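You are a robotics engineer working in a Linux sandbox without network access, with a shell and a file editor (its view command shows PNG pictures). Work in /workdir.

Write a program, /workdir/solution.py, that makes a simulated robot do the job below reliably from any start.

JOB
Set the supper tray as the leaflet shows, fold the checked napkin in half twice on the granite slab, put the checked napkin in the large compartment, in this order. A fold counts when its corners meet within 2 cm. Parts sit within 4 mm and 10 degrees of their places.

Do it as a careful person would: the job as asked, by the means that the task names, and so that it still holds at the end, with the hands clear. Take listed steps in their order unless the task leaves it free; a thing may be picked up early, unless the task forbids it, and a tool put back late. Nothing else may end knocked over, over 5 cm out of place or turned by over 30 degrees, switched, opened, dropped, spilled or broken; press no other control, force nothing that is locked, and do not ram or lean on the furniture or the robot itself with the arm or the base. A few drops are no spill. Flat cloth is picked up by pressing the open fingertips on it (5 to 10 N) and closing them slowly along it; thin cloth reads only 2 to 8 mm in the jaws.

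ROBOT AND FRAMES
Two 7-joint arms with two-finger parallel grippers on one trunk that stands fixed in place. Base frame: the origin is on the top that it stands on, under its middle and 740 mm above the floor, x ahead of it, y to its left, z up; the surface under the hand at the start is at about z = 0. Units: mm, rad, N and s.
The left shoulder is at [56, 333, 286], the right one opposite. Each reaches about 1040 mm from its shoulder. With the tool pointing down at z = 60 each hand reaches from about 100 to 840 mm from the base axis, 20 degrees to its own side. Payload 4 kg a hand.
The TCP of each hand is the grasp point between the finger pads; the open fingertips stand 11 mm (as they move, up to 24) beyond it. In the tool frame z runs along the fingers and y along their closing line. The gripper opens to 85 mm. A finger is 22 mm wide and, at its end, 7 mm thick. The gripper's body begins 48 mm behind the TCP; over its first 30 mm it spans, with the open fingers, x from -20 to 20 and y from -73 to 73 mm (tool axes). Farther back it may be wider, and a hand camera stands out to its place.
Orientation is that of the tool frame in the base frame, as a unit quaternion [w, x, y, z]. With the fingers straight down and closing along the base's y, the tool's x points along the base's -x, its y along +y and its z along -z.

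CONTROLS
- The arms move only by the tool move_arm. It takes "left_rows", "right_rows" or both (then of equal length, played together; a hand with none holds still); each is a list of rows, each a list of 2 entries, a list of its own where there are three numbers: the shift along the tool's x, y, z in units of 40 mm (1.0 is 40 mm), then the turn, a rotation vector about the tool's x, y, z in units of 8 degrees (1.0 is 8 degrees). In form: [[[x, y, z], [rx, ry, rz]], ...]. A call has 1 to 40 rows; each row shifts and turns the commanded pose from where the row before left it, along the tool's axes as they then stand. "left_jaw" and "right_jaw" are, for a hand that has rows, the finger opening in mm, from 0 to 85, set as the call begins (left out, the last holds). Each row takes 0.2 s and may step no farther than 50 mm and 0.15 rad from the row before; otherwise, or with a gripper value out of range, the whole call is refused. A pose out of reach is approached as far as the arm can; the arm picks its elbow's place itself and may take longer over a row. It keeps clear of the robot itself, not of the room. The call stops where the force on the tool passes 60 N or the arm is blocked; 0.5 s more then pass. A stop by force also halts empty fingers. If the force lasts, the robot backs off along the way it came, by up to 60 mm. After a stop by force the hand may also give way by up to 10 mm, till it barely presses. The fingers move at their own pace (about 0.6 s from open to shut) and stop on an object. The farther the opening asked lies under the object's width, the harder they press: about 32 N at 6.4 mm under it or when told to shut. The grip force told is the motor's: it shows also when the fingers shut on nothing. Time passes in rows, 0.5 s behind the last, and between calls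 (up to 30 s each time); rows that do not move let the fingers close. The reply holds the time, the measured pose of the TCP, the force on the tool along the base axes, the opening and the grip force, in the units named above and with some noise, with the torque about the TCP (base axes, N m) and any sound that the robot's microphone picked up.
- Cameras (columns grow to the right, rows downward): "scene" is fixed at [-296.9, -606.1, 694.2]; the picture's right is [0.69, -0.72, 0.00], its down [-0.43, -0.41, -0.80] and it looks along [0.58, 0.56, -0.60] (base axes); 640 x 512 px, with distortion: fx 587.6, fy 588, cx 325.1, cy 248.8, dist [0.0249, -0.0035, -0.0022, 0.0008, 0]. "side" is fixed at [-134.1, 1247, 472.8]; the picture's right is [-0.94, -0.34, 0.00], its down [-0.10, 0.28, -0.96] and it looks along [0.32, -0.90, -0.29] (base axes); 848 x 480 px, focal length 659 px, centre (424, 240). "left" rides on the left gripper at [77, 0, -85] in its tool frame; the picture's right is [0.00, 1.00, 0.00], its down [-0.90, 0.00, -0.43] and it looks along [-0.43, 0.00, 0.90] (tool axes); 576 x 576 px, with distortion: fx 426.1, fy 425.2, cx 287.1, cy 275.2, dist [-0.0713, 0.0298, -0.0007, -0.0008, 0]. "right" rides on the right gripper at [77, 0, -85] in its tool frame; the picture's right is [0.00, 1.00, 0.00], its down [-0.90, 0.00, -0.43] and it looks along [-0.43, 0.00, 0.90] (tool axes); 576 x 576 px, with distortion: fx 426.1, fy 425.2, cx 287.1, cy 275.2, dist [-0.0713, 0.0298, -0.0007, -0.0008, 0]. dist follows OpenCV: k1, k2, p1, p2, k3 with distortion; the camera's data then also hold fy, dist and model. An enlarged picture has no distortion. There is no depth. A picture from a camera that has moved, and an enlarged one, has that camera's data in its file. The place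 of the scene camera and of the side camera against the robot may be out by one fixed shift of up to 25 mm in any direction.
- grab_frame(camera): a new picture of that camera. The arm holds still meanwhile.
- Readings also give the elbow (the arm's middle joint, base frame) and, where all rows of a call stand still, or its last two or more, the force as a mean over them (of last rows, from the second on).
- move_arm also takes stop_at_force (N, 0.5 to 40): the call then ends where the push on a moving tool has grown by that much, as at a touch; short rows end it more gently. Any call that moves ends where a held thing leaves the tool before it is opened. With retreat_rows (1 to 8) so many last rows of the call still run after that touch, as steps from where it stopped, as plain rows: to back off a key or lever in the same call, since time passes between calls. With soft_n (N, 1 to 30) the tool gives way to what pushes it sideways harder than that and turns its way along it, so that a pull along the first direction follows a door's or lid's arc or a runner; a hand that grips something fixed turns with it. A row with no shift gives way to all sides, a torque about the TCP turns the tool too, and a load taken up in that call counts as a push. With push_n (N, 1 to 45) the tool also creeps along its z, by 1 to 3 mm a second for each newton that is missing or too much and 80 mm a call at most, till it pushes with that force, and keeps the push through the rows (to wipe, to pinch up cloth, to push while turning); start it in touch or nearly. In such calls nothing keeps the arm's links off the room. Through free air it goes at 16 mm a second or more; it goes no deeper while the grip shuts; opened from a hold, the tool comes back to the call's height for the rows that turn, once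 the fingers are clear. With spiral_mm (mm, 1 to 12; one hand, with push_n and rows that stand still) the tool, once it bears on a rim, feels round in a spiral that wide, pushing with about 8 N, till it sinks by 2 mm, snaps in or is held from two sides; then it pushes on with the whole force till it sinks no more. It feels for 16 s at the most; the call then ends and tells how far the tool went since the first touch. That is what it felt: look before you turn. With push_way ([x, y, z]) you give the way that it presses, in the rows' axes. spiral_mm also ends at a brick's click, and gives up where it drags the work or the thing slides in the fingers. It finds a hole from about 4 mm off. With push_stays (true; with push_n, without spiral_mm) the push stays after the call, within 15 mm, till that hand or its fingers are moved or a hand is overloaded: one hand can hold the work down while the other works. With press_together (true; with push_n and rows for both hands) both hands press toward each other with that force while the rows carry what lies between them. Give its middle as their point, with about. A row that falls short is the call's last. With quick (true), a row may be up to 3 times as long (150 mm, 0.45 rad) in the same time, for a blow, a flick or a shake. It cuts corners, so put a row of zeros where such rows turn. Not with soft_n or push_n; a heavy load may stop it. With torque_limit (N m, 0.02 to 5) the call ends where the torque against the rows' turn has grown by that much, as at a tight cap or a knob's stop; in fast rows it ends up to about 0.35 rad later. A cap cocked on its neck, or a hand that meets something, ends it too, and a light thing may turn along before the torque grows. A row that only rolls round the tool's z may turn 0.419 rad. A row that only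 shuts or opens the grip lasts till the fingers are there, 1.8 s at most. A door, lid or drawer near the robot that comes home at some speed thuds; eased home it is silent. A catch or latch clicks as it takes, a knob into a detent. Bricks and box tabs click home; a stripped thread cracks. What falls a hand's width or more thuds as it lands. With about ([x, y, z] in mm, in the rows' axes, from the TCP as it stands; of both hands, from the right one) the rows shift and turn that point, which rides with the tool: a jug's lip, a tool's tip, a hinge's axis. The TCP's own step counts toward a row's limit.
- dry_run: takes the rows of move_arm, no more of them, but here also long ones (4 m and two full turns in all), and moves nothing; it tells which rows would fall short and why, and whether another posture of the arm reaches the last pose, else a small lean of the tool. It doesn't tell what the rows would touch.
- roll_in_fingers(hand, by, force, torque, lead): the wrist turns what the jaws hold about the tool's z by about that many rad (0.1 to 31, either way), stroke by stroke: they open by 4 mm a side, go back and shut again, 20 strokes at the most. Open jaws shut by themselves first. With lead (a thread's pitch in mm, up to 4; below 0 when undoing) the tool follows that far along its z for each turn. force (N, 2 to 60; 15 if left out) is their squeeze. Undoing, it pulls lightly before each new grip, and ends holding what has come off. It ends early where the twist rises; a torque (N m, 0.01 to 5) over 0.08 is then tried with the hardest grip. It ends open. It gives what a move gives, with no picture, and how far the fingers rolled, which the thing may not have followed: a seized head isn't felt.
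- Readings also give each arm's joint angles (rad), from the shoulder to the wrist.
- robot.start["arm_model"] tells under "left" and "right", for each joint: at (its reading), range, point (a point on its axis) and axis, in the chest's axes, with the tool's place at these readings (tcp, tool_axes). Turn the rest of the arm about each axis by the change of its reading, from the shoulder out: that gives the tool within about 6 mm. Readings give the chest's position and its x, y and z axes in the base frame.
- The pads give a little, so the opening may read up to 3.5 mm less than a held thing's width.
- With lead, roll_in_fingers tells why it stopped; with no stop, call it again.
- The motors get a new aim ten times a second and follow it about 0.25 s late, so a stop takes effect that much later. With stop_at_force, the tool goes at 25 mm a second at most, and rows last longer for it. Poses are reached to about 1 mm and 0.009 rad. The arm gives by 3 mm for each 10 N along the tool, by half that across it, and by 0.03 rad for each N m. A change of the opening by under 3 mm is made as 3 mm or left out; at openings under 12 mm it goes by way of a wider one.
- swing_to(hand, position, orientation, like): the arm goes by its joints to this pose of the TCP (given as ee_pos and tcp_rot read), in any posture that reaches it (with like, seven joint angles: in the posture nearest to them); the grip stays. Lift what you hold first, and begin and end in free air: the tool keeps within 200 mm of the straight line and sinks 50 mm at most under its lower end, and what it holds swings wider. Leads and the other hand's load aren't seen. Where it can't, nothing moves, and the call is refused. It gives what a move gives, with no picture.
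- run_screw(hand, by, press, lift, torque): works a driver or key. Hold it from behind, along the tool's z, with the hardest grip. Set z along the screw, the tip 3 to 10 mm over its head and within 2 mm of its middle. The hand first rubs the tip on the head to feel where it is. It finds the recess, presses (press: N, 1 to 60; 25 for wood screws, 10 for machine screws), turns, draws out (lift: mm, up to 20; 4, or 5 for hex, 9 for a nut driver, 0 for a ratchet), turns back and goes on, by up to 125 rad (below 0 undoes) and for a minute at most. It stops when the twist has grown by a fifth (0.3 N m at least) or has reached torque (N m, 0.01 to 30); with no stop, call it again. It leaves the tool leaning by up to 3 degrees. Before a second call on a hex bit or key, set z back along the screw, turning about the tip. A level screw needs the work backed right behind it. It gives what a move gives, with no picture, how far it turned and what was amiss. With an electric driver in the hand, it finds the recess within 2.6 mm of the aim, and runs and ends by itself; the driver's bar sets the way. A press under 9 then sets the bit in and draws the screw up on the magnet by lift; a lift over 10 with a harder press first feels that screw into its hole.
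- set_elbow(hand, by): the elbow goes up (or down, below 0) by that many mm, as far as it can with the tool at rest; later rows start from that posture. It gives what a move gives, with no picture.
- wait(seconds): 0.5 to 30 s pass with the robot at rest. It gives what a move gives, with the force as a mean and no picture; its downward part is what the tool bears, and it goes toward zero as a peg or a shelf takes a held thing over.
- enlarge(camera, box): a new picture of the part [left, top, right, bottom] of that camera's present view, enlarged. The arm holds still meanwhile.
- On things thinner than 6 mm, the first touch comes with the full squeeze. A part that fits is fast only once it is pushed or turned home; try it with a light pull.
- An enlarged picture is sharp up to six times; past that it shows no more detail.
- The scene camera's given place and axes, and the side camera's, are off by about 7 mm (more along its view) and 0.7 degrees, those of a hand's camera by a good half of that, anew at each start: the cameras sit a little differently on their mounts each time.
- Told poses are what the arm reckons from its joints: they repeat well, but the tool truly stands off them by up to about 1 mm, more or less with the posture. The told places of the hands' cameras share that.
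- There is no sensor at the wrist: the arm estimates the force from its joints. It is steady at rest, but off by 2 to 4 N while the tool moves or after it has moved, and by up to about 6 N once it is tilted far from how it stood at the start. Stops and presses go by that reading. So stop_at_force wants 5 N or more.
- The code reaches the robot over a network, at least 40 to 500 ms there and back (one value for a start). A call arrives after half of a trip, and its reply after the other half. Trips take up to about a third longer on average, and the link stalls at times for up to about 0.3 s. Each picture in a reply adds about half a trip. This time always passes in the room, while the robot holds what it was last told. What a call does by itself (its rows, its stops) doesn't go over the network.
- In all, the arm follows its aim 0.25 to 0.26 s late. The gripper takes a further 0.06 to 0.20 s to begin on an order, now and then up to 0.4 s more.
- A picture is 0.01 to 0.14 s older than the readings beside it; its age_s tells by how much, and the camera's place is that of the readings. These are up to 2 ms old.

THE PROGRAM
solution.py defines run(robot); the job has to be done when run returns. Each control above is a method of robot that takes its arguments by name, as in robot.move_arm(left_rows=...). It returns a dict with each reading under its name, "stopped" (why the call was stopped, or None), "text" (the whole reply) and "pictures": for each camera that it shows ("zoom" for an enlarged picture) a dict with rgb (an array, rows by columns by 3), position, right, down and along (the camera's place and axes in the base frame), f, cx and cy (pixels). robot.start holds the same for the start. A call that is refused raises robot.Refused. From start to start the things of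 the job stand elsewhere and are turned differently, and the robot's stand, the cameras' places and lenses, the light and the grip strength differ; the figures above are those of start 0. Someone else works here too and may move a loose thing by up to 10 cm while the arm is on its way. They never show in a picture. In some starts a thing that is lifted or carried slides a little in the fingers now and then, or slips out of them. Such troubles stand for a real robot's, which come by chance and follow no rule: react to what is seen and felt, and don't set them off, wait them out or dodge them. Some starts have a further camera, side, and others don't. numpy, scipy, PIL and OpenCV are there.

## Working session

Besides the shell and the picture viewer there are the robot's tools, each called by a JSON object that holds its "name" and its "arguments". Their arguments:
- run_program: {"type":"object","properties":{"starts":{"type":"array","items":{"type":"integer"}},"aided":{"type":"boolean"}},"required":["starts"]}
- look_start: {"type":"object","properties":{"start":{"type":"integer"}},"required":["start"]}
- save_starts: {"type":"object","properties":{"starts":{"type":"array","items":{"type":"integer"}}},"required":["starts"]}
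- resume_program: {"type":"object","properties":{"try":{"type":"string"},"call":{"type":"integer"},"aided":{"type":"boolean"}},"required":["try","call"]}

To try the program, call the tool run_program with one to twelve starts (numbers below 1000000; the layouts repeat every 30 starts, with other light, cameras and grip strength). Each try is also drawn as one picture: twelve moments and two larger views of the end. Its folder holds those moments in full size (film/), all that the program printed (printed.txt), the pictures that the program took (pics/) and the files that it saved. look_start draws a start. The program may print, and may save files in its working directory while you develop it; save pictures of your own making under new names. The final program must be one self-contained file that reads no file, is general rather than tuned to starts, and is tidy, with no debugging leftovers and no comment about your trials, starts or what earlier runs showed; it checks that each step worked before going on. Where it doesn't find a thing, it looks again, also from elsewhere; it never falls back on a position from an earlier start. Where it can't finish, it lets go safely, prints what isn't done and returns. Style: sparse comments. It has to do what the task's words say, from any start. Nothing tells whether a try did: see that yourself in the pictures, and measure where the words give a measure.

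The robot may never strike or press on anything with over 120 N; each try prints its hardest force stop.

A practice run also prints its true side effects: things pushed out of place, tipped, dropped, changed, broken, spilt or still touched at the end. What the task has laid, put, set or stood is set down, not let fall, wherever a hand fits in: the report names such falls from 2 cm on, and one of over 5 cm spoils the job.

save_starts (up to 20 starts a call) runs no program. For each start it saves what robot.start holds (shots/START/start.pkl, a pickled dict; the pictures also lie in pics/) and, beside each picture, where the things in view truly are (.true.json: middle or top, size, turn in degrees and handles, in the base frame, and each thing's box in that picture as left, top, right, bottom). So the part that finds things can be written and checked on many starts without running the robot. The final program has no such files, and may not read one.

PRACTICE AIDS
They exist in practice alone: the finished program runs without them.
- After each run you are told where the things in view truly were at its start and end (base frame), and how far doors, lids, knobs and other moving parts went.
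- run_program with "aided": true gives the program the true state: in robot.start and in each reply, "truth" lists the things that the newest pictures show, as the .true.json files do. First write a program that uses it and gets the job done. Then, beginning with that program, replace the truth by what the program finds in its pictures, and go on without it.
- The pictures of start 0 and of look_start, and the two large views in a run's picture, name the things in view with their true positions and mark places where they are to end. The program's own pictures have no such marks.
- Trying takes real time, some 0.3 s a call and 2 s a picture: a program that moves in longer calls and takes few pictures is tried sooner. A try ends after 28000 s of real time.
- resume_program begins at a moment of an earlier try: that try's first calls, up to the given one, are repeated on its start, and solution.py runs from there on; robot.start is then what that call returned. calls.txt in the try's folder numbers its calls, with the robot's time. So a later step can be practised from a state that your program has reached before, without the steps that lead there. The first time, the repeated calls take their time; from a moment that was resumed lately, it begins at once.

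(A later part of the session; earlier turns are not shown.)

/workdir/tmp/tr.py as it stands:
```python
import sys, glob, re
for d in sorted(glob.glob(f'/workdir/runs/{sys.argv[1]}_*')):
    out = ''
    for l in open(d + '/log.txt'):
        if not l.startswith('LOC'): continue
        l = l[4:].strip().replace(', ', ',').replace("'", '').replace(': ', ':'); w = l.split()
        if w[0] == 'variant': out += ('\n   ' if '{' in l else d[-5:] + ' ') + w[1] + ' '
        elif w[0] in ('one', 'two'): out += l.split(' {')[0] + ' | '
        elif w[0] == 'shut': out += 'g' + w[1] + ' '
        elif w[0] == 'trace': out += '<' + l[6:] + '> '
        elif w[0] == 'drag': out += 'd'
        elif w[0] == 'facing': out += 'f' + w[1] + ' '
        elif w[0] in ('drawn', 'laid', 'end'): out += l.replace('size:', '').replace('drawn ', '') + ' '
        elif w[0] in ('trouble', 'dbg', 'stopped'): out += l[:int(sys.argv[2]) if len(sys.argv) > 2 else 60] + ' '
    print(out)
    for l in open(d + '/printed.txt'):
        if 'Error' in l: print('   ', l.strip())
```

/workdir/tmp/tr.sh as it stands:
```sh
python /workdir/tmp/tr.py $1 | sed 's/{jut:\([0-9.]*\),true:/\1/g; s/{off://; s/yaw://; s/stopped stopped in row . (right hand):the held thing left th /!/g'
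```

```bash
cd /workdir; bash tmp/tr.sh 064 | sed 's/one.*two/two/' | cut -c1-260; cat dev/w8.py
```

```text
15840 0 g1.6 two [0,-4] [-13,-19] [-20,-20] sp 28 t34 | 
   {inset:68,deep:14} [0,2] [14,16] [23,16] sp 28 t34 {jut:13.3} f-92 g2.8 <10/7/7/19 10/6/7/18 11/7/8/17> laid [0,-1] [12,11] [22,9] sp 25 t39 [-2,-8],4,[158,162],FLAP:1} 
15872 2 g1.6 two [8,4] [-5,-8] [-10,-1] sp 19 t36 | !
   {inset:68,deep:20,ct:8} [-7,-4] [7,5] [13,-2] sp 20 t33 {jut:13.3} f-91 g3.1 <5/5/18/13 5/5/16/13 13/5/9/13> laid [-4,-2] [10,3] [15,-5] sp 19 t34 [-2,-6],-1,[160,160]} 
   {inset:68,deep:20,ct:8} [-2,-2] [12,3] [17,-5] sp 19 t33 {jut:11.5} f-91 g1.9 [-2,-1] [11,2] [16,-5] sp 18 t33 {jut:13.9} f-91 g3.1 <7/7/14/12 7/6/10/13 12/4/14/11> laid [0,-1] [14,0] [18,-5] sp 19 t34 [-1,-4],-1,[160,159]} 
   {inset:68,deep:20,ct:8} [0,-3] [14,-1] [18,-7] sp 19 t34 {jut:13.7} f-91 g2.9 <7/5/16/10 6/6/22/10 8/6/12/14> laid [2,-2] [17,-1] [21,-5] sp 22 t24 [-1,-5],-1,[160,158]} 
15913 13 g1.7 two [2,6] [1,6] [-2,15] sp 15 t34 | 
   {inset:58,deep:20} ![-3,-7] [-3,-7] [0,-16] sp 16 t33 {jut:12.5} f-90 g3.1 <3/6/11/11 4/7/11/11 0/2/9/12> laid [-3,-7] [-4,-9] [0,-18] sp 18 t33 [-5,-7],1,[158,161]} 
   {inset:58,deep:20} [-3,-8] [-4,-9] [0,-19] sp 19 t33 {jut:13.7} f-90 g3.1 <4/6/12/10 4/6/12/10 1/1/10/13> laid [-3,-8] [-4,-10] [-1,-18] sp 18 t43 [-10,-3],3,[160,153],FLAP:1} 
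15937 7 g1.6 two [-1,8] [3,6] [-2,7] sp 8 t31 | 
   {inset:68,deep:20,L:1} [2,-9] [-2,-6] [3,-7] sp 9 t31 {jut:11.6} f-91 g2.9 <0/3/10/16 0/2/10/16 1/2/8/5> laid [1,-8] [-3,-8] [1,-9] sp 9 t29 [-6,2],3,[158,159]} 
   {inset:68,deep:20,L:1} [1,-9] [-3,-9] [1,-10] sp 10 t27 {jut:13.7} f-91 g2.9 <1/0/9/9 1/0/8/9 0/1/10/14> laid [-1,-10] [-3,-10] [1,-14] sp 14 t31 [-8,-11],2,[161,159]} 
   {inset:68,deep:20,L:1} [-1,-9] [-3,-9] [1,-13] sp 13 t25 {jut:12.5} f-90 g2.9 <9/10/17/11 7/8/13/10 0/3/10/6> laid [0,-8] [-2,-9] [2,-12] sp 12 t23 [-4,-2],0,[159,160]} 
15983 23 g1.8 two [-1,8] [-3,3] [-10,-2] sp 13 t35 | 
   {inset:68,deep:14} [2,-6] [5,-1] [12,3] sp 13 t34 {jut:14.2} f-91 g3.1 <6/2/9/12 7/2/9/12 6/3/4/14> laid [1,-7] [3,-4] [11,1] sp 13 t37 [-3,-1],-1,[159,161]} 
   {inset:68,deep:14} [1,-7] [2,-4] [11,1] sp 13 t36 {jut:11.7} f-91 g3.1 <6/2/8/16 7/2/7/13 6/3/5/16> laid [1,-8] [1,-4] [9,0] sp 11 t36 [0,-5],0,[159,160]} 
   {inset:68,deep:14} [0,-8] [1,-4] [9,1] sp 13 t36 {jut:12.2} f-91 g3.1 <6/2/5/13 5/3/5/13 7/7/8/15> laid [1,-9] [1,-6] [9,0] sp 12 t35 [1,-4],-1,[159,160]} 
16001 11 g1.5 two [-3,5] [4,0] [-3,0] sp 9 t29 | 
   {inset:68,deep:20,ct:8} [3,-5] [-3,1] [4,1] sp 8 t28 {jut:11.8} f-91 g2.7 <6/3/6/58 8/5/8/55 2/4/5/67> laid [4,-6] [-3,-3] [43,-59] sp 73 t26 [-7,3],2,[162,161]} 
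16028 8 g1.6 two [1,8] [1,4] [-4,6] sp 8 t31 | 
   {inset:58,deep:20} [-1,-7] [-1,-2] [4,-5] sp 7 t31 {jut:12.1} f-91 g2.7 <5/9/34/51 6/10/39/51 1/2/7/112> laid [-1,-9] [-2,-7] [73,-95] sp 120 t26 [-8,9],2,[158,159]} 
16070 20 g1.6 two [-2,2] [-8,-3] [-13,1] sp 13 t33 | !
   {inset:68,deep:20,L:1} [3,-2] [9,3] [14,-1] sp 14 t34 {jut:11.7} f-91 g3.2 <3/3/8/8 3/4/9/7 3/4/8/10> laid [3,-2] [8,2] [13,-3] sp 13 t27 [-8,-5],-1,[160,162]} 
   {inset:68,deep:20,L:1} [3,-2] [8,1] [13,-3] sp 13 t27 {jut:13.0} f-91 g3.2 <3/3/9/10 3/3/7/9 3/2/6/12> laid [2,-4] [5,-1] [10,-4] sp 11 t26 [-6,-5],1,[159,161]} 
   {inset:68,deep:20,L:1} [2,-4] [5,-1] [10,-4] sp 11 t26 {jut:11.8} f-91 g3.2 <3/2/8/9 7/7/12/15 2/2/4/11> laid [1,-4] [3,-2] [8,-4] sp 9 t25 [-6,-1],0,[160,161]} 
16081 1 g1.5 two [1,7] [4,-9] [4,-2] sp 16 t61 | 
   {inset:68,deep:14} [-1,-8] [-3,8] [-3,2] sp 16 t43 {jut:13.8} f179 g3.0 <7/7/8/4 7/7/8/4 6/7/6/8> laid [0,-7] [-2,8] [0,0] sp 15 t44 [2,11],-1,[161,159]} 
   {inset:68,deep:14} [-1,-7] [-5,6] [-2,-1] sp 14 t34 {jut:12.5} f179 g3.0 <4/8/5/14 3/8/5/18 6/7/5/11> laid [-1,-7] [-6,5] [-2,-1] sp 13 t44 [6,7],0,[162,160]} 
   {inset:68,deep:14} [-1,-7] [-7,5] [-2,-1] sp 13 t42 {jut:12.7} f-91 g3.0 <7/5/3/5 9/11/16/9 4/7/6/16> laid [7,-1] [2,-10] [3,-2] sp 10 t43 [3,7],1,[162,160]} 
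16135 25 g1.5 two [-1,5] [-1,4] [-7,6] sp 9 t32 | 
   {inset:68,deep:20,ct:8} [1,-5] [1,-5] [7,-7] sp 10 t33 {jut:11.5} f-91 g3.3 <2/2/7/5 2/1/7/6 0/1/8/9> laid [-1,-7] [-2,-9] [3,-11] sp 11 t27 [-4,-3],2,[161,158]} 
   {inset:68,deep:20,ct:8} [-1,-7] [-2,-9] [3,-11] sp 11 t27 {jut:12.8} f-91 g3.3 <1/1/10/5 1/1/10/5 1/1/11/8> laid [0,-8] [-1,-10] [3,-12] sp 12 t28 [-5,-3],1,[158,161]} 
   {inset:68,deep:20,ct:8} [1,-7] [0,-10] [4,-11] sp 12 t28 {jut:11.1} f-91 g2.9 <1/1/10/4 1/1/9/5 1/1/11/9> laid [-1,-9] [-2,-12] [2,-12] sp 12 t26 [-5,-2],0,[160,159]} 
16144 4 g1.6 two [1,6] [4,-11] [3,-4] sp 17 t48 | 
   {inset:58,deep:20} [-1,-6] [-2,11] [-2,4] sp 17 t35 {jut:13.2} f179 g2.8 <10/11/12/8 10/11/12/8 8/11/8/14> laid [-1,-5] [-5,11] [-4,4] sp 16 t48 [-12,1],4,[159,140],FLAP:1} 
16175 5 g1.5 two [7,4] [5,-9] [5,3] sp 13 t48 | 
   {inset:68,deep:20,L:1} [-7,-3] [-5,9] [-5,-3] sp 12 t47 {jut:11.8} f179 g3.7 [-6,-3] [-5,10] [-5,-5] sp 15 t46 {jut:12.9} f179 g3.7 ![-6,-3] [-5,9] [-5,-7] sp 16 t46 {jut:8.9} f179 g3.7 trouble no grip 

TUNE = dict(jut=12.5, deep=12, jaw=40, press=48, inset=60, edge=3, ct=0, L=0, gaps=(2.45, 3.7), zoom=())
LAND = {0: ((185, 190, 0), (140, 146, 0), (92, 108, 0), (54, 72, 3), (22, 40, 12), (6, 22, 22), (0, 14, 28)),
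        1: ((185, 190, 0), (140, 146, 0), (100, 108, 0), (63, 72, 3), (30, 40, 12), (9, 22, 22), (0, 14, 28))}
LIFT = {0: ((36, 60, 20), (68, 95, 5), (113, 145, 0), (125, 190, 0), (125, 255, 0)),
        1: ((26, 60, 22), (52, 95, 8), (95, 145, 0), (115, 190, 0), (115, 255, 0))}
def lay3(self, box, facings, foot, jut):
    chain, inward, options, ct = self.hand.chain, self.inward, [], TUNE['ct']
    offset = 0.45 * (foot - self.centre) @ np.cross(UP, -inward)
    for facing, flip, lean in product(facings, (90, -90), (28, 18, 8)):
        end = box + (83 - jut - TUNE['deep']) * way(facing) + offset * way(facing + 90)
        lift = [chain.eased(tips_at(at(foot + (far + TUNE['deep']) * inward, z), heading(-inward), flip, max(tilt, min(ct, lean)))) for far, z, tilt in LIFT[TUNE['L']]]
        down = [chain.eased(tips_at(at(end - far * way(facing), z + box[2]), facing, flip, min(max(tilt, ct), lean))) for far, z, tilt in ((185, 255, 0), *LAND[TUNE['L']])]
        if min(norm((p - chain.base)[:2]) for p, _ in subdivide(lift[-1], down, 40)) > 190:
            options.append((abs(wrap(facing - heading(-inward))) / 400 + (28 - lean) / 60, scoop(foot, inward, jut, -flip, TUNE['jaw'], TUNE['deep']) + lift + down))
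    _note(self, 'drawn', jut=round(float(jut), 1))
    return options
def transport(N, side, box, facings, zoom):
    hand, jaw = N.hand, TUNE['jaw']
    for more in (0, 2, -2):
        path = hand.reach(lay3(N, box, facings, *N.draw_over(side, TUNE['inset'], TUNE['jut'] + more, TUNE['press'])), jaw, ('tray',))
        hand.move(path[1:2], step=15, settle=1); hand.move(path[2:5], step=3); hand.stay(jaw=0); log('LOC shut', hand.gap)
        if TUNE['gaps'][0] < hand.gap < TUNE['gaps'][1] or os.environ.get('MOCK'): break
        hand.stay(jaw=jaw); hand.move(path[3::-1], step=6); hand.drag(at(N.centre, CLOTH), 25 * N.inward, [np.cross(UP, N.inward)]); N.look(N.centre, 420)
    else: raise Trouble('no grip')
    out = []
    for a, b in ((5, 10), (10, 12), (12, 18)):
        hand.move(path[a:b], step=16); C = own()[N.order]; m = np.median(C, axis=0); out.append('/'.join(str(int(norm(c - m))) for c in C))
        if b == 12: zoom_at(hand, 'scene', at(hand.pose[0], max(hand.pose[0][2] - 70, 30)), 300)
    log('LOC trace', ' '.join(out))
    hand.stay(jaw=22); p, r = hand.pose
    hand.move([(p + 8 * UP - 12 * r[:, 2], r), (p + 70 * UP - 25 * r[:, 2], r)], step=25)
    N.look(box, 330); f = way(heading(path[-1][0] - path[-6][0])); off = at(TRUTH['checked napkin']['centre'], 0) - box
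    flap = see_flap(N.view, N.outline) is not None
    _note(N, 'laid', off=ri([off @ f, off @ np.cross(UP, f)]), yaw=ri((N.outline.yaw - N.room.tray[2] + 45) % 90 - 45), size=ri(N.outline.size), **({'FLAP': 1} if flap else {}))
    return flap
def series(N, variants):
    base = dict(TUNE); TUNE.update(variants[0])
    if TUNE['edge'] == 3: N.swivel(N.inward, 80)
    elif TUNE['edge'] == 2: N.swivel(N.aside, 80)
    side = N.aside
    for i, v in enumerate(variants):
        TUNE.clear(); TUNE.update(base); TUNE.update(v); log('LOC variant', {k: x for k, x in v.items() if k not in ('gaps', 'jaw')})
        box = at(N.centre, 2); box += (110 - (box - N.rim) @ N.inward) * N.inward
        if i < len(variants) - 1: bad = transport(N, side, box, [heading(-N.inward)], (11, 13, 14, 15) if i == 0 else ())
        else: bad = transport(N, side, N.room.on_tray(COMPARTMENT), N.room.tray[2] + np.array([90, 0, -90]), ())
        if not os.environ.get('MOCK') and (bad or spread() > 45 or N.outline.size.min() < 135): return
def run(robot):
    T = setup2(robot); N = Napkin(T); log('LOC variant', start_no() % 30); i = (start_no() - 13680) // 30 % 12
    try: N.first_fold(); N.second_fold(); series(N, V[i])
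    except Trouble as e: log('LOC trouble', e)
A, B, C, D = dict(inset=68, deep=14), dict(inset=68, deep=20, ct=8), dict(inset=58, deep=20), dict(inset=68, deep=20, L=1)
V = [[A] * 3, [B] * 3, [C] * 3, [D] * 3] * 3
```

```bash
cd /workdir; cat dev/g_napkin.py; cat dev/h_run.py
```

```text
def tips_at(point, facing, flip, tilt=0.0):
    """Shut fingertips at a point, closing along `facing`; with a tilt the wrist goes ahead that way."""
    r = turn(way(facing + 90), tilt) @ tool(facing + flip)
    return point - TIP * r[:, 2], r


def scoop(foot, inward, jut=10, flip=90, jaw=24, deep=4):
    """The way of a finger that slips under the jutting cloth and lifts it off the slab."""
    r = tips_at(foot, heading(inward), flip, -42)[1]
    cos, sin, _ = way(42)
    low, to_tcp = 7 * sin + 0.5, jaw / 2 * (cos * inward + sin * UP) - reach_of_tips(jaw) * r[:, 2]
    marks = (-jut - 9, 60), (-jut - 9, low), (-1, low), (0, low + 9.5), (deep, low + 9.5)
    return [(at(foot + far * inward, z) + to_tcp, r) for far, z in marks]


class Napkin:
    """Folds the napkin and lays it in the tray. Each time an edge is drawn over the same rim of the slab,
    so that a finger gets under all of its layers."""

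    def __init__(self, table):
        self.table, self.room = table, table.room
        self.hand = self.view = self.outline = None
        self.rim = self.inward = self.aside = self.in_front = None
        self.level = CLOTH

    @property
    def centre(self):
        return at(self.outline.centre, 0)

    def look(self, near, distance=470):
        self.table.use(self.hand)
        for turned, farther in ((0, 0), (45, 70), (0, 140)):
            with suppress(Trouble):
                yaws = self.room.tray[2] + turned + np.arange(0, 360, 90)
                self.view = self.hand.look_at(at(near, self.level), distance + farther, yaws)
                self.outline = see_napkin(self.view, at(near, self.level))
                if self.outline and self.outline.whole:
                    return
                near = self.outline.centre if self.outline else near
        raise Trouble("the napkin wasn't seen whole")

    def expect(self, *sides):
        """Checks the outline's size against these shares of the napkin's side."""
        size = np.sort(self.outline.size)
        if np.abs(size - NAPKIN * np.array(sides)).max() > 18:
            raise Trouble(f"the napkin doesn't lie as it should, it measures {size[0]:.0f} by {size[1]:.0f} mm")

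    def corner(self, *ways):
        return at(max(self.outline.corners, key=lambda corner: corner @ sum(ways)), 0)

    def edge(self, near):
        return at(self.outline.edge(near, self.inward), 0)

    def squared(self, direction):
        """The direction of the outline's sides that is nearest to this one."""
        return way(self.outline.yaw + 90 * np.round(wrap(heading(direction) - self.outline.yaw) / 90))

    def see_rim(self, reach):
        view = copy(self.view)
        view.free = view.free.copy()
        view.hide(self.outline.points)
        self.rim, self.inward = see_rim(view, self.rim, self.inward, reach) or (self.rim, self.inward)

    def survey(self):
        """Looks at the flat napkin and picks the rim: the outer one if the arm reaches it, else the front one."""
        self.hand = self.table.nearest(self.room.slab)[0]
        self.look(self.room.slab, 520)
        self.expect(1, 1)
        far, middle = (way(self.room.tray[2] + a) for a in (0, -90 if self.hand.side == "left" else 90))
        self.in_front = self.hand.chain.stretch(scoop(self.centre - SLAB * middle - 100 * far, middle)[1]) >= 0.6
        self.inward, self.aside = (far, middle) if self.in_front else (middle, far)
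        self.rim = self.centre - SLAB * self.inward
        self.see_rim(32)

    def swivel(self, side, leeway):
        """Turns the cloth till that side of it faces the rim, and takes it to where the rim is reached best."""
        inward, yaw, length = self.inward, self.outline.yaw, self.outline.size.max()

        def strain(spot):
            poses = (scoop(spot, inward)[1], tips_at(spot + 30 * inward, 0, 0),
                     tips_at(spot + 300 * inward, heading(inward), 0, 20))
            return max(map(self.hand.chain.stretch, poses)) + norm(spot - self.rim) / 1000

        goal = min((self.rim + by * self.aside for by in np.linspace(-leeway, leeway, 9)), key=strain)
        goal, spin = goal + (length / 2 + 15) * inward, wrap(heading(-inward) - heading(self.squared(side)))
        spins = [spin, spin - 360 * np.sign(spin)] if abs(spin) > 135 else [spin]
        self.hand.drag(at(self.centre, CLOTH), goal - self.centre, [way(yaw), way(yaw + 90)], spins)
        self.look(goal, 330 + length / 2.3)

    def draw_over(self, side, inset, want, press):
        """Draws the cloth till it juts over the rim `inset` from a corner; gives that spot of the rim and the jut."""
        for left in range(4, -1, -1):
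            self.see_rim(6)
            inward = self.inward
            corner, other = self.corner(-inward, side), self.corner(-inward, -side)
            grip = self.edge(corner + inset * unit(other - corner))
            jut, spin = (self.rim - grip) @ inward, wrap(heading(inward) - heading(self.squared(inward)))
            if abs(jut - want) < 2.2 and abs(spin) < 3.2 or not left:
                return grip + jut * inward, jut
            point = self.edge((corner + other) / 2) + press * inward
            shift = (self.rim - point - turn(UP, spin) @ (grip - point)) @ inward - want
            shift = (shift + np.sign(shift)) * inward
            self.hand.drag(at(point, CLOTH), shift, [np.cross(UP, inward)], [spin])
            self.look(self.centre + shift - 30 * inward, 520 if self.outline.size.min() > 0.7 * NAPKIN else 470)

    def carry(self, paths, side, inset, jut, press, jaw, gaps, spare=()):
        """Scoops up the edge and takes it along one of `paths`; the fingers' gap tells if all layers are in them."""
        hand = self.hand
        for tries, more in enumerate((0, 2, -2, 5, 0)):
            path = hand.reach(paths(*self.draw_over(side, inset, jut + more, press)), jaw, spare)
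            hand.move(path[1:2], step=15, settle=1)
            hand.move(path[2:5], step=3)
            hand.stay(jaw=0)
            if gaps[0] < hand.gap < gaps[1] + (tries > 1):
                break
            hand.stay(jaw=jaw)
            hand.move(path[3::-1], step=6)
            hand.drag(at(self.centre, CLOTH), 25 * self.inward, [np.cross(UP, self.inward)])
            self.look(self.centre, 520)
        else:
            raise Trouble("the napkin's edge couldn't be taken")
        stop = hand.move(path[5:], step=25)
        if stop and norm(hand.pose[0] - path[-1][0]) > 20:
            raise Trouble(f"the arm was stopped with the napkin: {stop}")
        hand.stay(jaw=22)
        p, r = hand.pose
        hand.move([(p + 8 * UP - 12 * r[:, 2], r), (p + 70 * UP - 25 * r[:, 2], r)], step=25)

    def fold_paths(self, side, foot, jut, slant, pivot, rise, short, drift):
        """Ways to turn the edge over. With a slant it is peeled off slantwise, so that its other corner comes along,
        and then swung square about a pivot on the crease. short and drift allow for the bend and for creep."""
        inward = self.inward
        start, target = self.corner(side, -inward), self.corner(side, inward)
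        aside = unit(self.corner(-side, -inward) - start + self.corner(-side, inward) - target)
        sign = np.sign(np.cross(inward, aside)[2])
        ahead, slant = sign * np.cross(aside, UP), sign * slant
        pivot = ((target + start - 2 * foot) @ ahead - short) / 2 * ahead + pivot * aside
        drift = ((target - start) @ aside + drift) * aside
        facing, skew = heading(ahead), wrap(heading(ahead) - heading(inward))
        normal = way(facing + slant)
        marks = [(28 * ahead, 0.6 * rise, 0.4 * slant, -22), (60 * way(facing + slant / 2), rise, 1.1 * slant, 5),
                 (pivot @ normal * normal, rise, 1.8 * slant, 30)]
        for done in np.linspace(0, 1, 7):
            normal = way(facing + slant * (1 - done))
            marks.append(((1.92 + 0.08 * done) * (pivot @ normal) * normal + done * drift, 15 if done else 25,
                          2 * (slant * (1 - done) + skew), min(38, 75 - 45 * done)))
        options = []
        for flip, lean in product((90, -90), (40, 34, 28, 22)):
            path, wanted = scoop(foot, inward, jut, flip), []
            for shift, height, yaw, tilt in marks:
                yaw += heading(inward)
                toward_leaflet = max(way(yaw - self.room.tray[2])[0], 0.1)
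                wanted.append(tips_at(at(foot + shift, self.level + height), yaw, flip, min(tilt, lean / toward_leaflet)))
            wanted = subdivide(path[-1], wanted, 50, 0.25)
            eased = [self.hand.chain.eased(pose) for pose in wanted]
            cost = (40 - lean) / 30 + max(norm((a[1] - b[1])[:, 2]) for a, b in zip(wanted, eased))
            options.append((cost, path + eased))
        return options

    def lay_paths(self, foot, jut):
        """Ways to let the folded napkin hang from its loose edges and trail it into the compartment."""
        chain, inward, box, options = self.hand.chain, self.inward, self.room.on_tray(COMPARTMENT), []
        offset = 0.45 * (foot - self.centre) @ np.cross(UP, -inward)
        for facing, flip, lean in product(self.room.tray[2] + np.array([90, 0, -90]), (90, -90), (28, 18, 8)):
            end = box + (71 - jut) * way(facing) + offset * way(facing + 90)
            lift = [chain.eased(tips_at(at(foot + far * inward, z), heading(-inward), flip, tilt))
                    for far, z, tilt in ((15, 60, 35), (45, 120, 20), (90, 195, 0), (110, 255, 0))]
            land = [chain.eased(tips_at(at(end - far * way(facing), z), facing, flip, min(tilt, lean)))
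                    for far, z, tilt in ((190, 255, 0), (190, 190, 0), (150, 148, 0), (80, 72, 5), (40, 40, 12),
                                         (12, 22, 22), (0, 14, 28))]
            if min(norm((p - chain.base)[:2]) for p, _ in subdivide(lift[-1], land, 40)) > 190:
                path = scoop(foot, inward, jut, -flip, 40, 12) + lift + land
                options.append((abs(wrap(facing - heading(-inward))) / 400 + (28 - lean) / 60, path))
        return options

    def smooth(self, near, distance):
        """Looks at the folded napkin, and brushes over any corner that has flipped back."""
        for height in (14, 12.5, 11, None):
            self.look(near, distance)
            flap = see_flap(self.view, self.outline)
            if flap is None:
                return
            if height is None:
                raise Trouble("a corner of the napkin stays flipped back")
            out = unit(self.corner(flap - self.outline.centre) - self.centre)
            marks = (-25, 60), (-25, height), (45, height), (75, 22), (112, 28), (112, 70)
            options = [(0, [self.hand.chain.eased(tips_at(at(self.centre + far * out, z), heading(out), flip))
                            for far, z in marks]) for flip in (0, 180)]
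            self.hand.move(self.hand.reach(options, 28, ("tray",))[1:], step=12)

    def first_fold(self):
        self.survey()
        side, (short, drift) = -self.aside, (9, -1) if self.in_front else (3, -7)
        paths = partial(self.fold_paths, side, slant=32, pivot=77, rise=48, short=short, drift=drift)
        self.carry(paths, side, inset=45, jut=10.5, press=35, jaw=24, gaps=(1.1, 1.95))
        self.level = CLOTH + 2
        self.look(self.centre + 80 * self.inward)
        self.expect(0.5, 1)

    def second_fold(self):
        side, short = -self.aside, 4 if self.in_front else 12
        self.swivel(side, 60)
        paths = partial(self.fold_paths, side, slant=0, pivot=0, rise=52, short=short, drift=1.5)
        self.carry(paths, side, inset=68, jut=10.5, press=48, jaw=24, gaps=(1.75, 2.38))
        self.look(self.centre + 80 * self.inward, 380)
        self.expect(0.5, 0.5)

    def put_away(self):
        self.table.find_tray(self.hand)
        self.swivel(self.inward, 80)
        self.carry(self.lay_paths, self.aside, inset=60, jut=12.5, press=48, jaw=40, gaps=(2.45, 3.5), spare=("tray",))
        box = self.room.on_tray(COMPARTMENT)
        self.smooth(box, 330)
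        self.expect(0.5, 0.5)
        if np.abs((self.outline.corners - box) @ turn(UP, self.room.tray[2]))[:, :2].max() > 108:
            raise Trouble("the napkin doesn't lie wholly in the compartment")


def run(robot):
    table = Table(robot)
    napkin = Napkin(table)
    steps = [("look over the table", table.get_bearings)]
    steps += [(f"set the {part.name}", partial(table.set_part, part)) for part in table.parts]
    steps += [("check the tray", table.check), ("fold the napkin", napkin.first_fold),
              ("fold it again", napkin.second_fold), ("put it in the large compartment", napkin.put_away)]
    for done, (_, step) in enumerate(steps):
        try:
            step()
        except (Trouble, robot.Refused) as trouble:
            print(f"Stopped: {trouble}. Not done:", ", ".join(name for name, _ in steps[done:]))
            break
    else:
        print("The tray is set and the folded napkin lies in it.")
    for hand in table.hands:
        with suppress(Trouble, robot.Refused):
            hand.let_go()
            hand.park()
```

```bash
cd /workdir; cat tmp/tr.sh; for n in 061 062 063 064; do echo "== $n"; bash tmp/tr.sh $n | grep -v '^   ' | cut -c1-200; done; cat dev/w1.py
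```

```text
python /workdir/tmp/tr.py $1 | sed 's/{jut:\([0-9.]*\),true:/\1/g; s/{off://; s/yaw://; s/stopped stopped in row . (right hand):the held thing left th /!/g'
== 061
g1.7 one [-1,4] [8,3] t27 | g2.0 two [1,1] [7,-3] [3,6] sp 10 t55 | f-91 g2.8 end [3,-6] [5,-15] [10,-3] sp 16 t39 [-15,-1],ext:94,[158,159]} 
dbg right clear [79,78,78,78,78,79] strain [0.57,1.13,1.13,1 dbg right clear [79,78,78,78,78,79] strain [0.52,0.97,0.97,0 trouble in loosen the arm cant reach there dbg right clear [79,78,78,78,78,79]
g1.6 one [1,5] [5,4] t26 | g2.1 two [8,6] [1,-3] [-6,2] sp 15 t37 | f-91 g3.2 end [-7,-2] [2,-2] [6,-7] sp 14 t38 [6,0],ext:86,[159,158]} 
g1.7 one [-4,6] [1,5] t26 | g2.1 two [-3,5] [4,9] [-2,9] sp 10 t32 | f-91 g2.7 end [3,-4] [-2,-10] [2,-10] sp 10 t48 [12,1],ext:95,[155,160]} 
g1.6 one [-3,7] [-2,7] t26 | g1.9 two [-4,4] [3,8] [-4,5] sp 9 t32 | f-90 g2.9 end [3,-4] [-2,-10] [5,-6] sp 10 t28 [10,1],ext:92,[159,159]} 
g1.7 one [-4,5] [1,4] t26 | g2.1 two [6,7] [0,6] [-5,7] sp 11 t33 | f-90 g2.7 end [-5,-8] [-4,-11] [2,-10] sp 12 t26 [13,-4],ext:91,[156,158]} 
g1.6 one [-2,3] [8,2] t26 | g2.1 two [1,4] [4,3] [1,11] sp 11 t31 | f-90 g2.8 end [0,-6] [-4,-9] [-1,-16] sp 16 t29 [7,2],ext:93,[157,160]} 
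g1.8 one [-3,0] [13,-2] t27 | g2.1 two [12,3] [11,-2] [7,11] sp 14 t35 | f-91 g2.8 end [5,-13] [2,-14] [16,-9] sp 18 t60 [-15,0],ext:96,[152,161]} 
g1.5 one [-3,4] [8,1] t27 | g2.0 two [1,1] [7,-8] [4,2] sp 11 t64 | f-90 g2.8 end [3,-6] [-1,-16] [6,-7] sp 16 t30 [-14,-2],ext:104,[154,160]} 
stopped stopped in row 3 (left hand):it sank and bears again g1.5 one [-3,2] [8,1] t26 | g2.0 two [1,4] [3,7] [0,15] sp 15 t32 | f-91 g3.2 end [-1,-5] [-4,-9] [1,-18] sp 18 t28 [6,-1],ext:87,[158,159]
g1.5 one [1,2] [13,1] t27 | g1.9 two [9,0] [9,1] [6,15] sp 16 t34 | f-90 g3.0 end [2,-8] [4,-9] [16,-3] sp 16 t28 [-12,0],ext:105,[160,162]} 
g1.5 one [-3,5] [2,4] t26 | g2.0 two [-2,5] [4,9] [-2,10] sp 10 t32 | f-90 g2.7 end [1,-5] [-4,-11] [1,-11] sp 12 t37 [6,1],ext:85,[161,159]} 
== 062
15143 23 g1.5 one [-3,8] [-3,8] t26 | g2.0 two [7,3] [-2,-1] [-11,-5] sp 20 t33 | f-91 g2.9 end [0,-2] [6,-1] [18,-3] sp 18 t29 [-12,-6],ext:102,[159,162]} 
15150 0 g1.6 one [3,7] [4,7] t26 | g1.9 two [5,-4] [-6,-13] [-13,-10] sp 19 t45 | f-91 g3.2 f-130 end [10,24] [31,36] [38,29] sp 48 t39 [-27,-29],ext:125,[178,154]} trouble the napkin doesnt lie wholl
15191 11 g1.6 one [-2,5] [3,4] t26 | g1.9 two [4,5] [-3,5] [-8,7] sp 12 t33 | f-90 g3.2 end [-2,-5] [3,-8] [9,-10] sp 13 t27 [-7,-2],ext:91,[160,159]} 
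15225 15 g1.6 one [-3,5] [2,4] t26 | g1.9 two [1,6] [-4,4] [-10,4] sp 11 t33 | f-91 g2.9 end [-1,-5] [2,-4] [9,-5] sp 10 t28 [-6,-2],ext:89,[160,160]} 
15258 18 g1.6 one [-4,3] [4,3] t26 | g2.0 two [0,5] [-2,7] [-7,10] sp 12 t33 | f-90 g2.9 f-133 end [18,7] [15,23] [20,22] sp 30 t43 [-31,-37],ext:112,[136,179]} trouble the napkin doesnt lie as it sho
15289 19 g1.7 one [-3,5] [2,4] t26 | g2.0 two [-2,6] [2,5] [-5,4] sp 7 t31 | !!f-91 g3.1 end [-2,-6] [-5,-9] [51,-83] sp 97 t35 [2,0],ext:91,[151,154]} 
15321 21 g1.6 one [0,4] [8,2] t26 | g2.0 two [1,4] [-1,0] [-4,10] sp 11 t32 | !f-91 g2.8 end [-4,-8] [-5,-10] [55,-86] sp 102 t30 [6,2],ext:86,[158,161]} 
15332 2 g1.5 one [-7,-1] [11,-2] t26 | g2.0 two [4,8] [3,5] [1,15] sp 15 t33 | f-90 g3.2 end [-1,-8] [-2,-7] [0,-17] sp 17 t33 [-4,2],ext:88,[158,162]} 
15368 8 g1.6 one [-3,4] [4,3] t26 | g2.0 two [12,5] [0,-3] [-5,1] sp 17 t33 | !f-90 g3.1 end [-3,-2] [8,0] [13,-4] sp 16 t31 [-9,-4],ext:92,[160,159]} 
15403 13 g1.5 one [-2,5] [4,4] t26 | g2.0 two [-2,5] [4,3] [-3,5] sp 7 t29 | f-91 g2.8 end [55,-71] [24,-102] [50,-128] sp 137 t33 [7,6],ext:93,[152,154]} 
15440 20 g1.6 one [-3,6] [2,4] t26 | g1.9 two [-2,7] [1,5] [-6,6] sp 8 t32 | f-90 g2.9 end [0,-8] [-1,-9] [5,-10] sp 11 t28 [5,-6],ext:86,[158,159]} 
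15457 7 g1.5 one [0,4] [9,2] t26 | g2.0 two [-1,1] [3,-4] [0,5] sp 9 t31 | f-91 g3.2 end [4,-1] [-3,-31] [36,-90] sp 97 t27 [6,2],ext:94,[156,157]} 
== 063
15480 0 g1.8 one [-3,6] [1,5] t26 | g2.1 two [0,5] [-3,-2] [-9,-2] sp 11 t31 | 
15512 2 g1.7 one [-4,5] [2,4] t26 | g2.0 two [3,6] [-4,0] [-9,2] sp 13 t33 | 
15553 13 g1.7 one [-5,3] [7,1] t26 | g2.0 two [1,7] [2,8] [-1,15] sp 15 t32 | 
15577 7 g1.6 one [-7,2] [6,1] t26 | g2.0 two [1,7] [-3,0] [-3,9] sp 9 t35 | 
15623 23 g1.7 one [-4,3] [7,2] t26 | g1.9 two [-1,7] [5,8] [-1,12] sp 12 t31 | 
15641 11 g1.5 one [-4,3] [8,2] t26 | g2.0 two [0,6] [2,3] [-2,9] sp 9 t31 | 
15668 8 g1.5 one [-4,6] [0,4] t26 | g1.9 two [0,5] [-2,0] [-9,-2] sp 11 t33 | 
15710 20 g1.5 one [-3,6] [6,2] t26 | g2.1 two [0,6] [-2,4] [-7,8] sp 11 t33 | !
15721 1 g1.5 one [-8,-2] [13,-4] t27 | g2.1 two [10,6] [5,-3] [6,11] sp 14 t40 | 
15753 3 g1.6 one [-6,4] [4,2] t25 | g2.0 two [-1,5] [-3,-14] [-4,-9] sp 19 t40 | 
15784 4 g1.6 one [-5,2] [8,0] t27 | g2.0 two [5,5] [0,-5] [0,5] sp 11 t40 | 
15815 5 g1.4 one [-8,3] [5,0] t26 | g2.2 two [2,8] [2,-12] [1,-6] sp 20 t49 | 
== 064
15840 0 g1.6 one [-3,7] [-1,6] t26 | g2.4 g2.4 g2.4 two [0,-4] [-13,-19] [-20,-20] sp 28 t34 | 
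15872 2 g1.6 one [0,4] [7,2] t26 | g1.9 two [8,4] [-5,-8] [-10,-1] sp 19 t36 | !
15913 13 g1.7 one [-3,2] [10,0] t26 | g1.9 two [2,6] [1,6] [-2,15] sp 15 t34 | 
15937 7 g1.6 one [-6,3] [4,1] t26 | g1.9 two [-1,8] [3,6] [-2,7] sp 8 t31 | 
15983 23 g1.8 one [-5,8] [-3,6] t25 | g2.1 two [-1,8] [-3,3] [-10,-2] sp 13 t35 | 
16001 11 g1.5 one [-5,4] [2,4] t26 | g2.1 two [-3,5] [4,0] [-3,0] sp 9 t29 | 
16028 8 g1.6 one [-7,2] [6,0] t26 | g2.0 two [1,8] [1,4] [-4,6] sp 8 t31 | 
16070 20 g1.6 one [0,6] [5,5] t26 | !g1.9 two [-2,2] [-8,-3] [-13,1] sp 13 t33 | !
16081 1 g1.5 one [-7,3] [7,0] t27 | g1.9 two [1,7] [4,-9] [4,-2] sp 16 t61 | 
16135 25 g1.5 one [-2,5] [4,4] t26 | g2.0 two [-1,5] [-1,4] [-7,6] sp 9 t32 | 
16144 4 g1.6 one [-6,3] [6,0] t26 | g1.9 two [1,6] [4,-11] [3,-4] sp 17 t48 | 
16175 5 g1.5 one [-3,1] [12,0] t27 | g1.9 two [7,4] [5,-9] [5,3] sp 13 t48 | 

def run(robot):
    T = setup2(robot); N = Napkin(T); log('LOC variant', start_no() % 30)
    try: N.first_fold(); N.second_fold(); N.put_away()
    except Trouble as e: log('LOC trouble', e)
```

```bash
cd /workdir; grep LOC runs/064_start15840/log.txt | cut -c1-250; echo; grep LOC runs/064_start16175/log.txt | cut -c1-250
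```

```text
LOC variant 0
LOC use  ('right', array([356.5, 129.8,  -1.7]), array([ 2. ,  1.5,  5.6,  0. ,  0.2, -0. ])) #9
LOC flat t11 {'hand': 'right', 'front': False}
LOC shut 1.6
LOC one [-3, 7] [-1, 6] t26 {'size': [160, 321]}
LOC shut 2.4
LOC shut 2.4
LOC shut 2.4
LOC two [0, -4] [-13, -19] [-20, -20] sp 28 t34 {'size': [160, 167]}
LOC variant {'inset': 68, 'deep': 14}
LOC drawn [0, 2] [14, 16] [23, 16] sp 28 t34 {'jut': 13.3}
LOC facing -92
LOC shut 2.8
LOC trace 10/7/7/19 10/6/7/18 11/7/8/17
LOC laid [0, -1] [12, 11] [22, 9] sp 25 t39 {'off': [-2, -8], 'yaw': 4, 'size': [158, 162], 'FLAP': 1}

LOC variant 5
LOC use  ('right', array([ 355.7, -223.3,   -1. ]), array([ 5.9,  1.9, -4.7,  0. ,  0.1,  0. ])) #10
LOC flat t11 {'hand': 'right', 'front': True}
LOC shut 1.5
LOC one [-3, 1] [12, 0] t27 {'size': [319, 158]}
LOC shut 1.9
LOC two [7, 4] [5, -9] [5, 3] sp 13 t48 {'size': [161, 159]}
LOC variant {'inset': 68, 'deep': 20, 'L': 1}
LOC drawn [-7, -3] [-5, 9] [-5, -3] sp 12 t47 {'jut': 11.8}
LOC facing 179
LOC shut 3.7
LOC drawn [-6, -3] [-5, 10] [-5, -5] sp 15 t46 {'jut': 12.9}
LOC facing 179
LOC shut 3.7
LOC stopped stopped in row 2 (right hand): the held thing left the tool; the commanded pose is now the measured one
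LOC drawn [-6, -3] [-5, 9] [-5, -7] sp 16 t46 {'jut': 8.9}
LOC facing 179
LOC shut 3.7
LOC trouble no grip
```

```bash
cd /workdir; cat tmp/build6.sh; ls dev; cat dev/w0.py 2>/dev/null | head -120
```

```text
#!/bin/bash
cd /workdir; cat dev/[a-h]_*.py dev/xn.py dev/xp.py dev/w0.py $(for f in "$@"; do echo dev/$f.py; done) > solution.py
a_motion.py
b_view.py
c_cloth.py
d_parts.py
e_setting.py
f_table.py
g_napkin.py
h_run.py
kin_test.py
v1.py
w0.py
w1.py
w2.py
w3.py
w4.py
w5.py
w6.py
w7.py
w8.py
x1.py
x10.py
x11.py
x12.py
x13.py
x14.py
x15.py
x16.py
x17.py
x18.py
x19.py
x2.py
x20.py
x21.py
x22.py
x3.py
x4.py
x5.py
x6.py
x7.py
x8.py
x9.py
xl.py
xlib.py
xm.py
xn.py
xp.py
y0.py
y1.py
y2.py
y3.py
y4.py
y5.py
y6.py
yq.py
z0.py
z1.py
z2.py
z3.py
z4.py
z5.py
z6.py

def setup2(robot):
    for x in robot.start['truth']: TRUTH[x['name']] = x
    T = Table(robot); T.slab = T.room.slab = np.array(TRUTH['granite slab']['top']); tray = T.slab + [-14, 370, 0]; room = T.room
    room.tray = np.array([tray[0], tray[1], -1.0]); room.leaflets = [(at(tray + [193, 46, 0], 0), -1.0), (at(tray + [193, 820, 0], 0), -1.0)]
    for p in T.parts:
        if NAMES[p.name] in TRUTH: T.note(p, tpose(p.name))
    return T
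def spread(): return int(round(max(norm((a - b)[:2]) for a, b in combinations(own(), 2))))
ri = lambda x: np.round(x).astype(int).tolist()
def _note(N, tag, **k):
    if 'checked napkin' not in TRUTH: log('LOC', tag, k); return
    C = own(); v, w = N.inward, N.aside
    if not hasattr(N, 'order'):
        o = sorted(range(4), key=lambda i: C[i] @ v); N.order = sorted(o[:2], key=lambda i: C[i] @ w) + sorted(o[2:], key=lambda i: C[i] @ w)
    K1, K2, K3, K4 = C[N.order] @ np.array([v, w]).T
    if tag == 'end': k['off'] = ri((at(TRUTH['checked napkin']['centre'], 0) - N.room.on_tray(COMPARTMENT))[:2]); k['ext'] = ri(np.abs((N.outline.corners - N.room.on_tray(COMPARTMENT)) @ turn(UP, N.room.tray[2]))[:, :2].max())
    if tag in ('one', 'two', 'end'): k['size'] = ri(N.outline.size)
    one = spread() > 150
    log('LOC', tag, *(() if tag == 'flat' else (ri(K1 - K3), ri(K2 - K4)) if one else (ri(K1 - K3), ri(K2 - K3), ri(K4 - K3), 'sp', spread())), 't%d' % TRUTH['checked napkin']['top_z'], k or '')
    rec(tag, K=C[N.order], **k)
_expect = Napkin.expect
def _expect2(N, *sides):
    N.count = getattr(N, 'count', 0) + 1
    if N.count > 1: _note(N, ('one', 'two', 'end')[min(N.count, 4) - 2])
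    return _expect(N, *sides)
Napkin.expect = _expect2
_survey = Napkin.survey
def _survey2(N):
    _survey(N); _note(N, 'flat', hand=N.hand.side, front=bool(N.in_front))
Napkin.survey = _survey2
_look = Napkin.look
def _look2(N, near, dist=470):
    N.table.use(N.hand); TAG[0] = {380: 'two', 330: 'end'}.get(dist, 'flat' if N.level == CLOTH else 'one'); r = _look(N, near, dist); TAG[0] = ''; return r
Napkin.look = _look2
_carry = Napkin.carry
INCARRY = [False]
def _carry2(N, *a, **k):
    INCARRY[0] = True
    try: return _carry(N, *a, **k)
    finally: INCARRY[0] = False
Napkin.carry = _carry2
_stay = Hand.stay
def _stay2(H, count=1, **k):
    r = _stay(H, count, **k)
    if INCARRY[0] and k.get('jaw') == 0: log('LOC shut', H.gap)
    return r
Hand.stay = _stay2
_easiest = Hand.easiest
def _e(H, options, gap, spare=(), margin=4.0):
    r = _easiest(H, options, gap, spare, margin)
    if r is None and len(options) < 9:
        for o in options[:1] + options[-1:]: log('LOC dbg', H.side, 'clear', [round(H.room.clearance([p], gap, spare)) for p in o[1]], 'strain', [round(H.chain.plan(o[1][:i + 1], H.joints)[1], 2) for i in range(len(o[1]))], o[1][0][0].round())
    if r and 'tray' in spare: log('LOC facing', round(heading(r[1][-1][0] - r[1][-6][0])))
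    return r
Hand.easiest = _e
_use0 = Table.use
def _use1(T, hand):
    v = _use0(T, hand)
    if v and hand.wood is None: hand.wood = wood_colour(v)
    return v
Table.use = _use1
```

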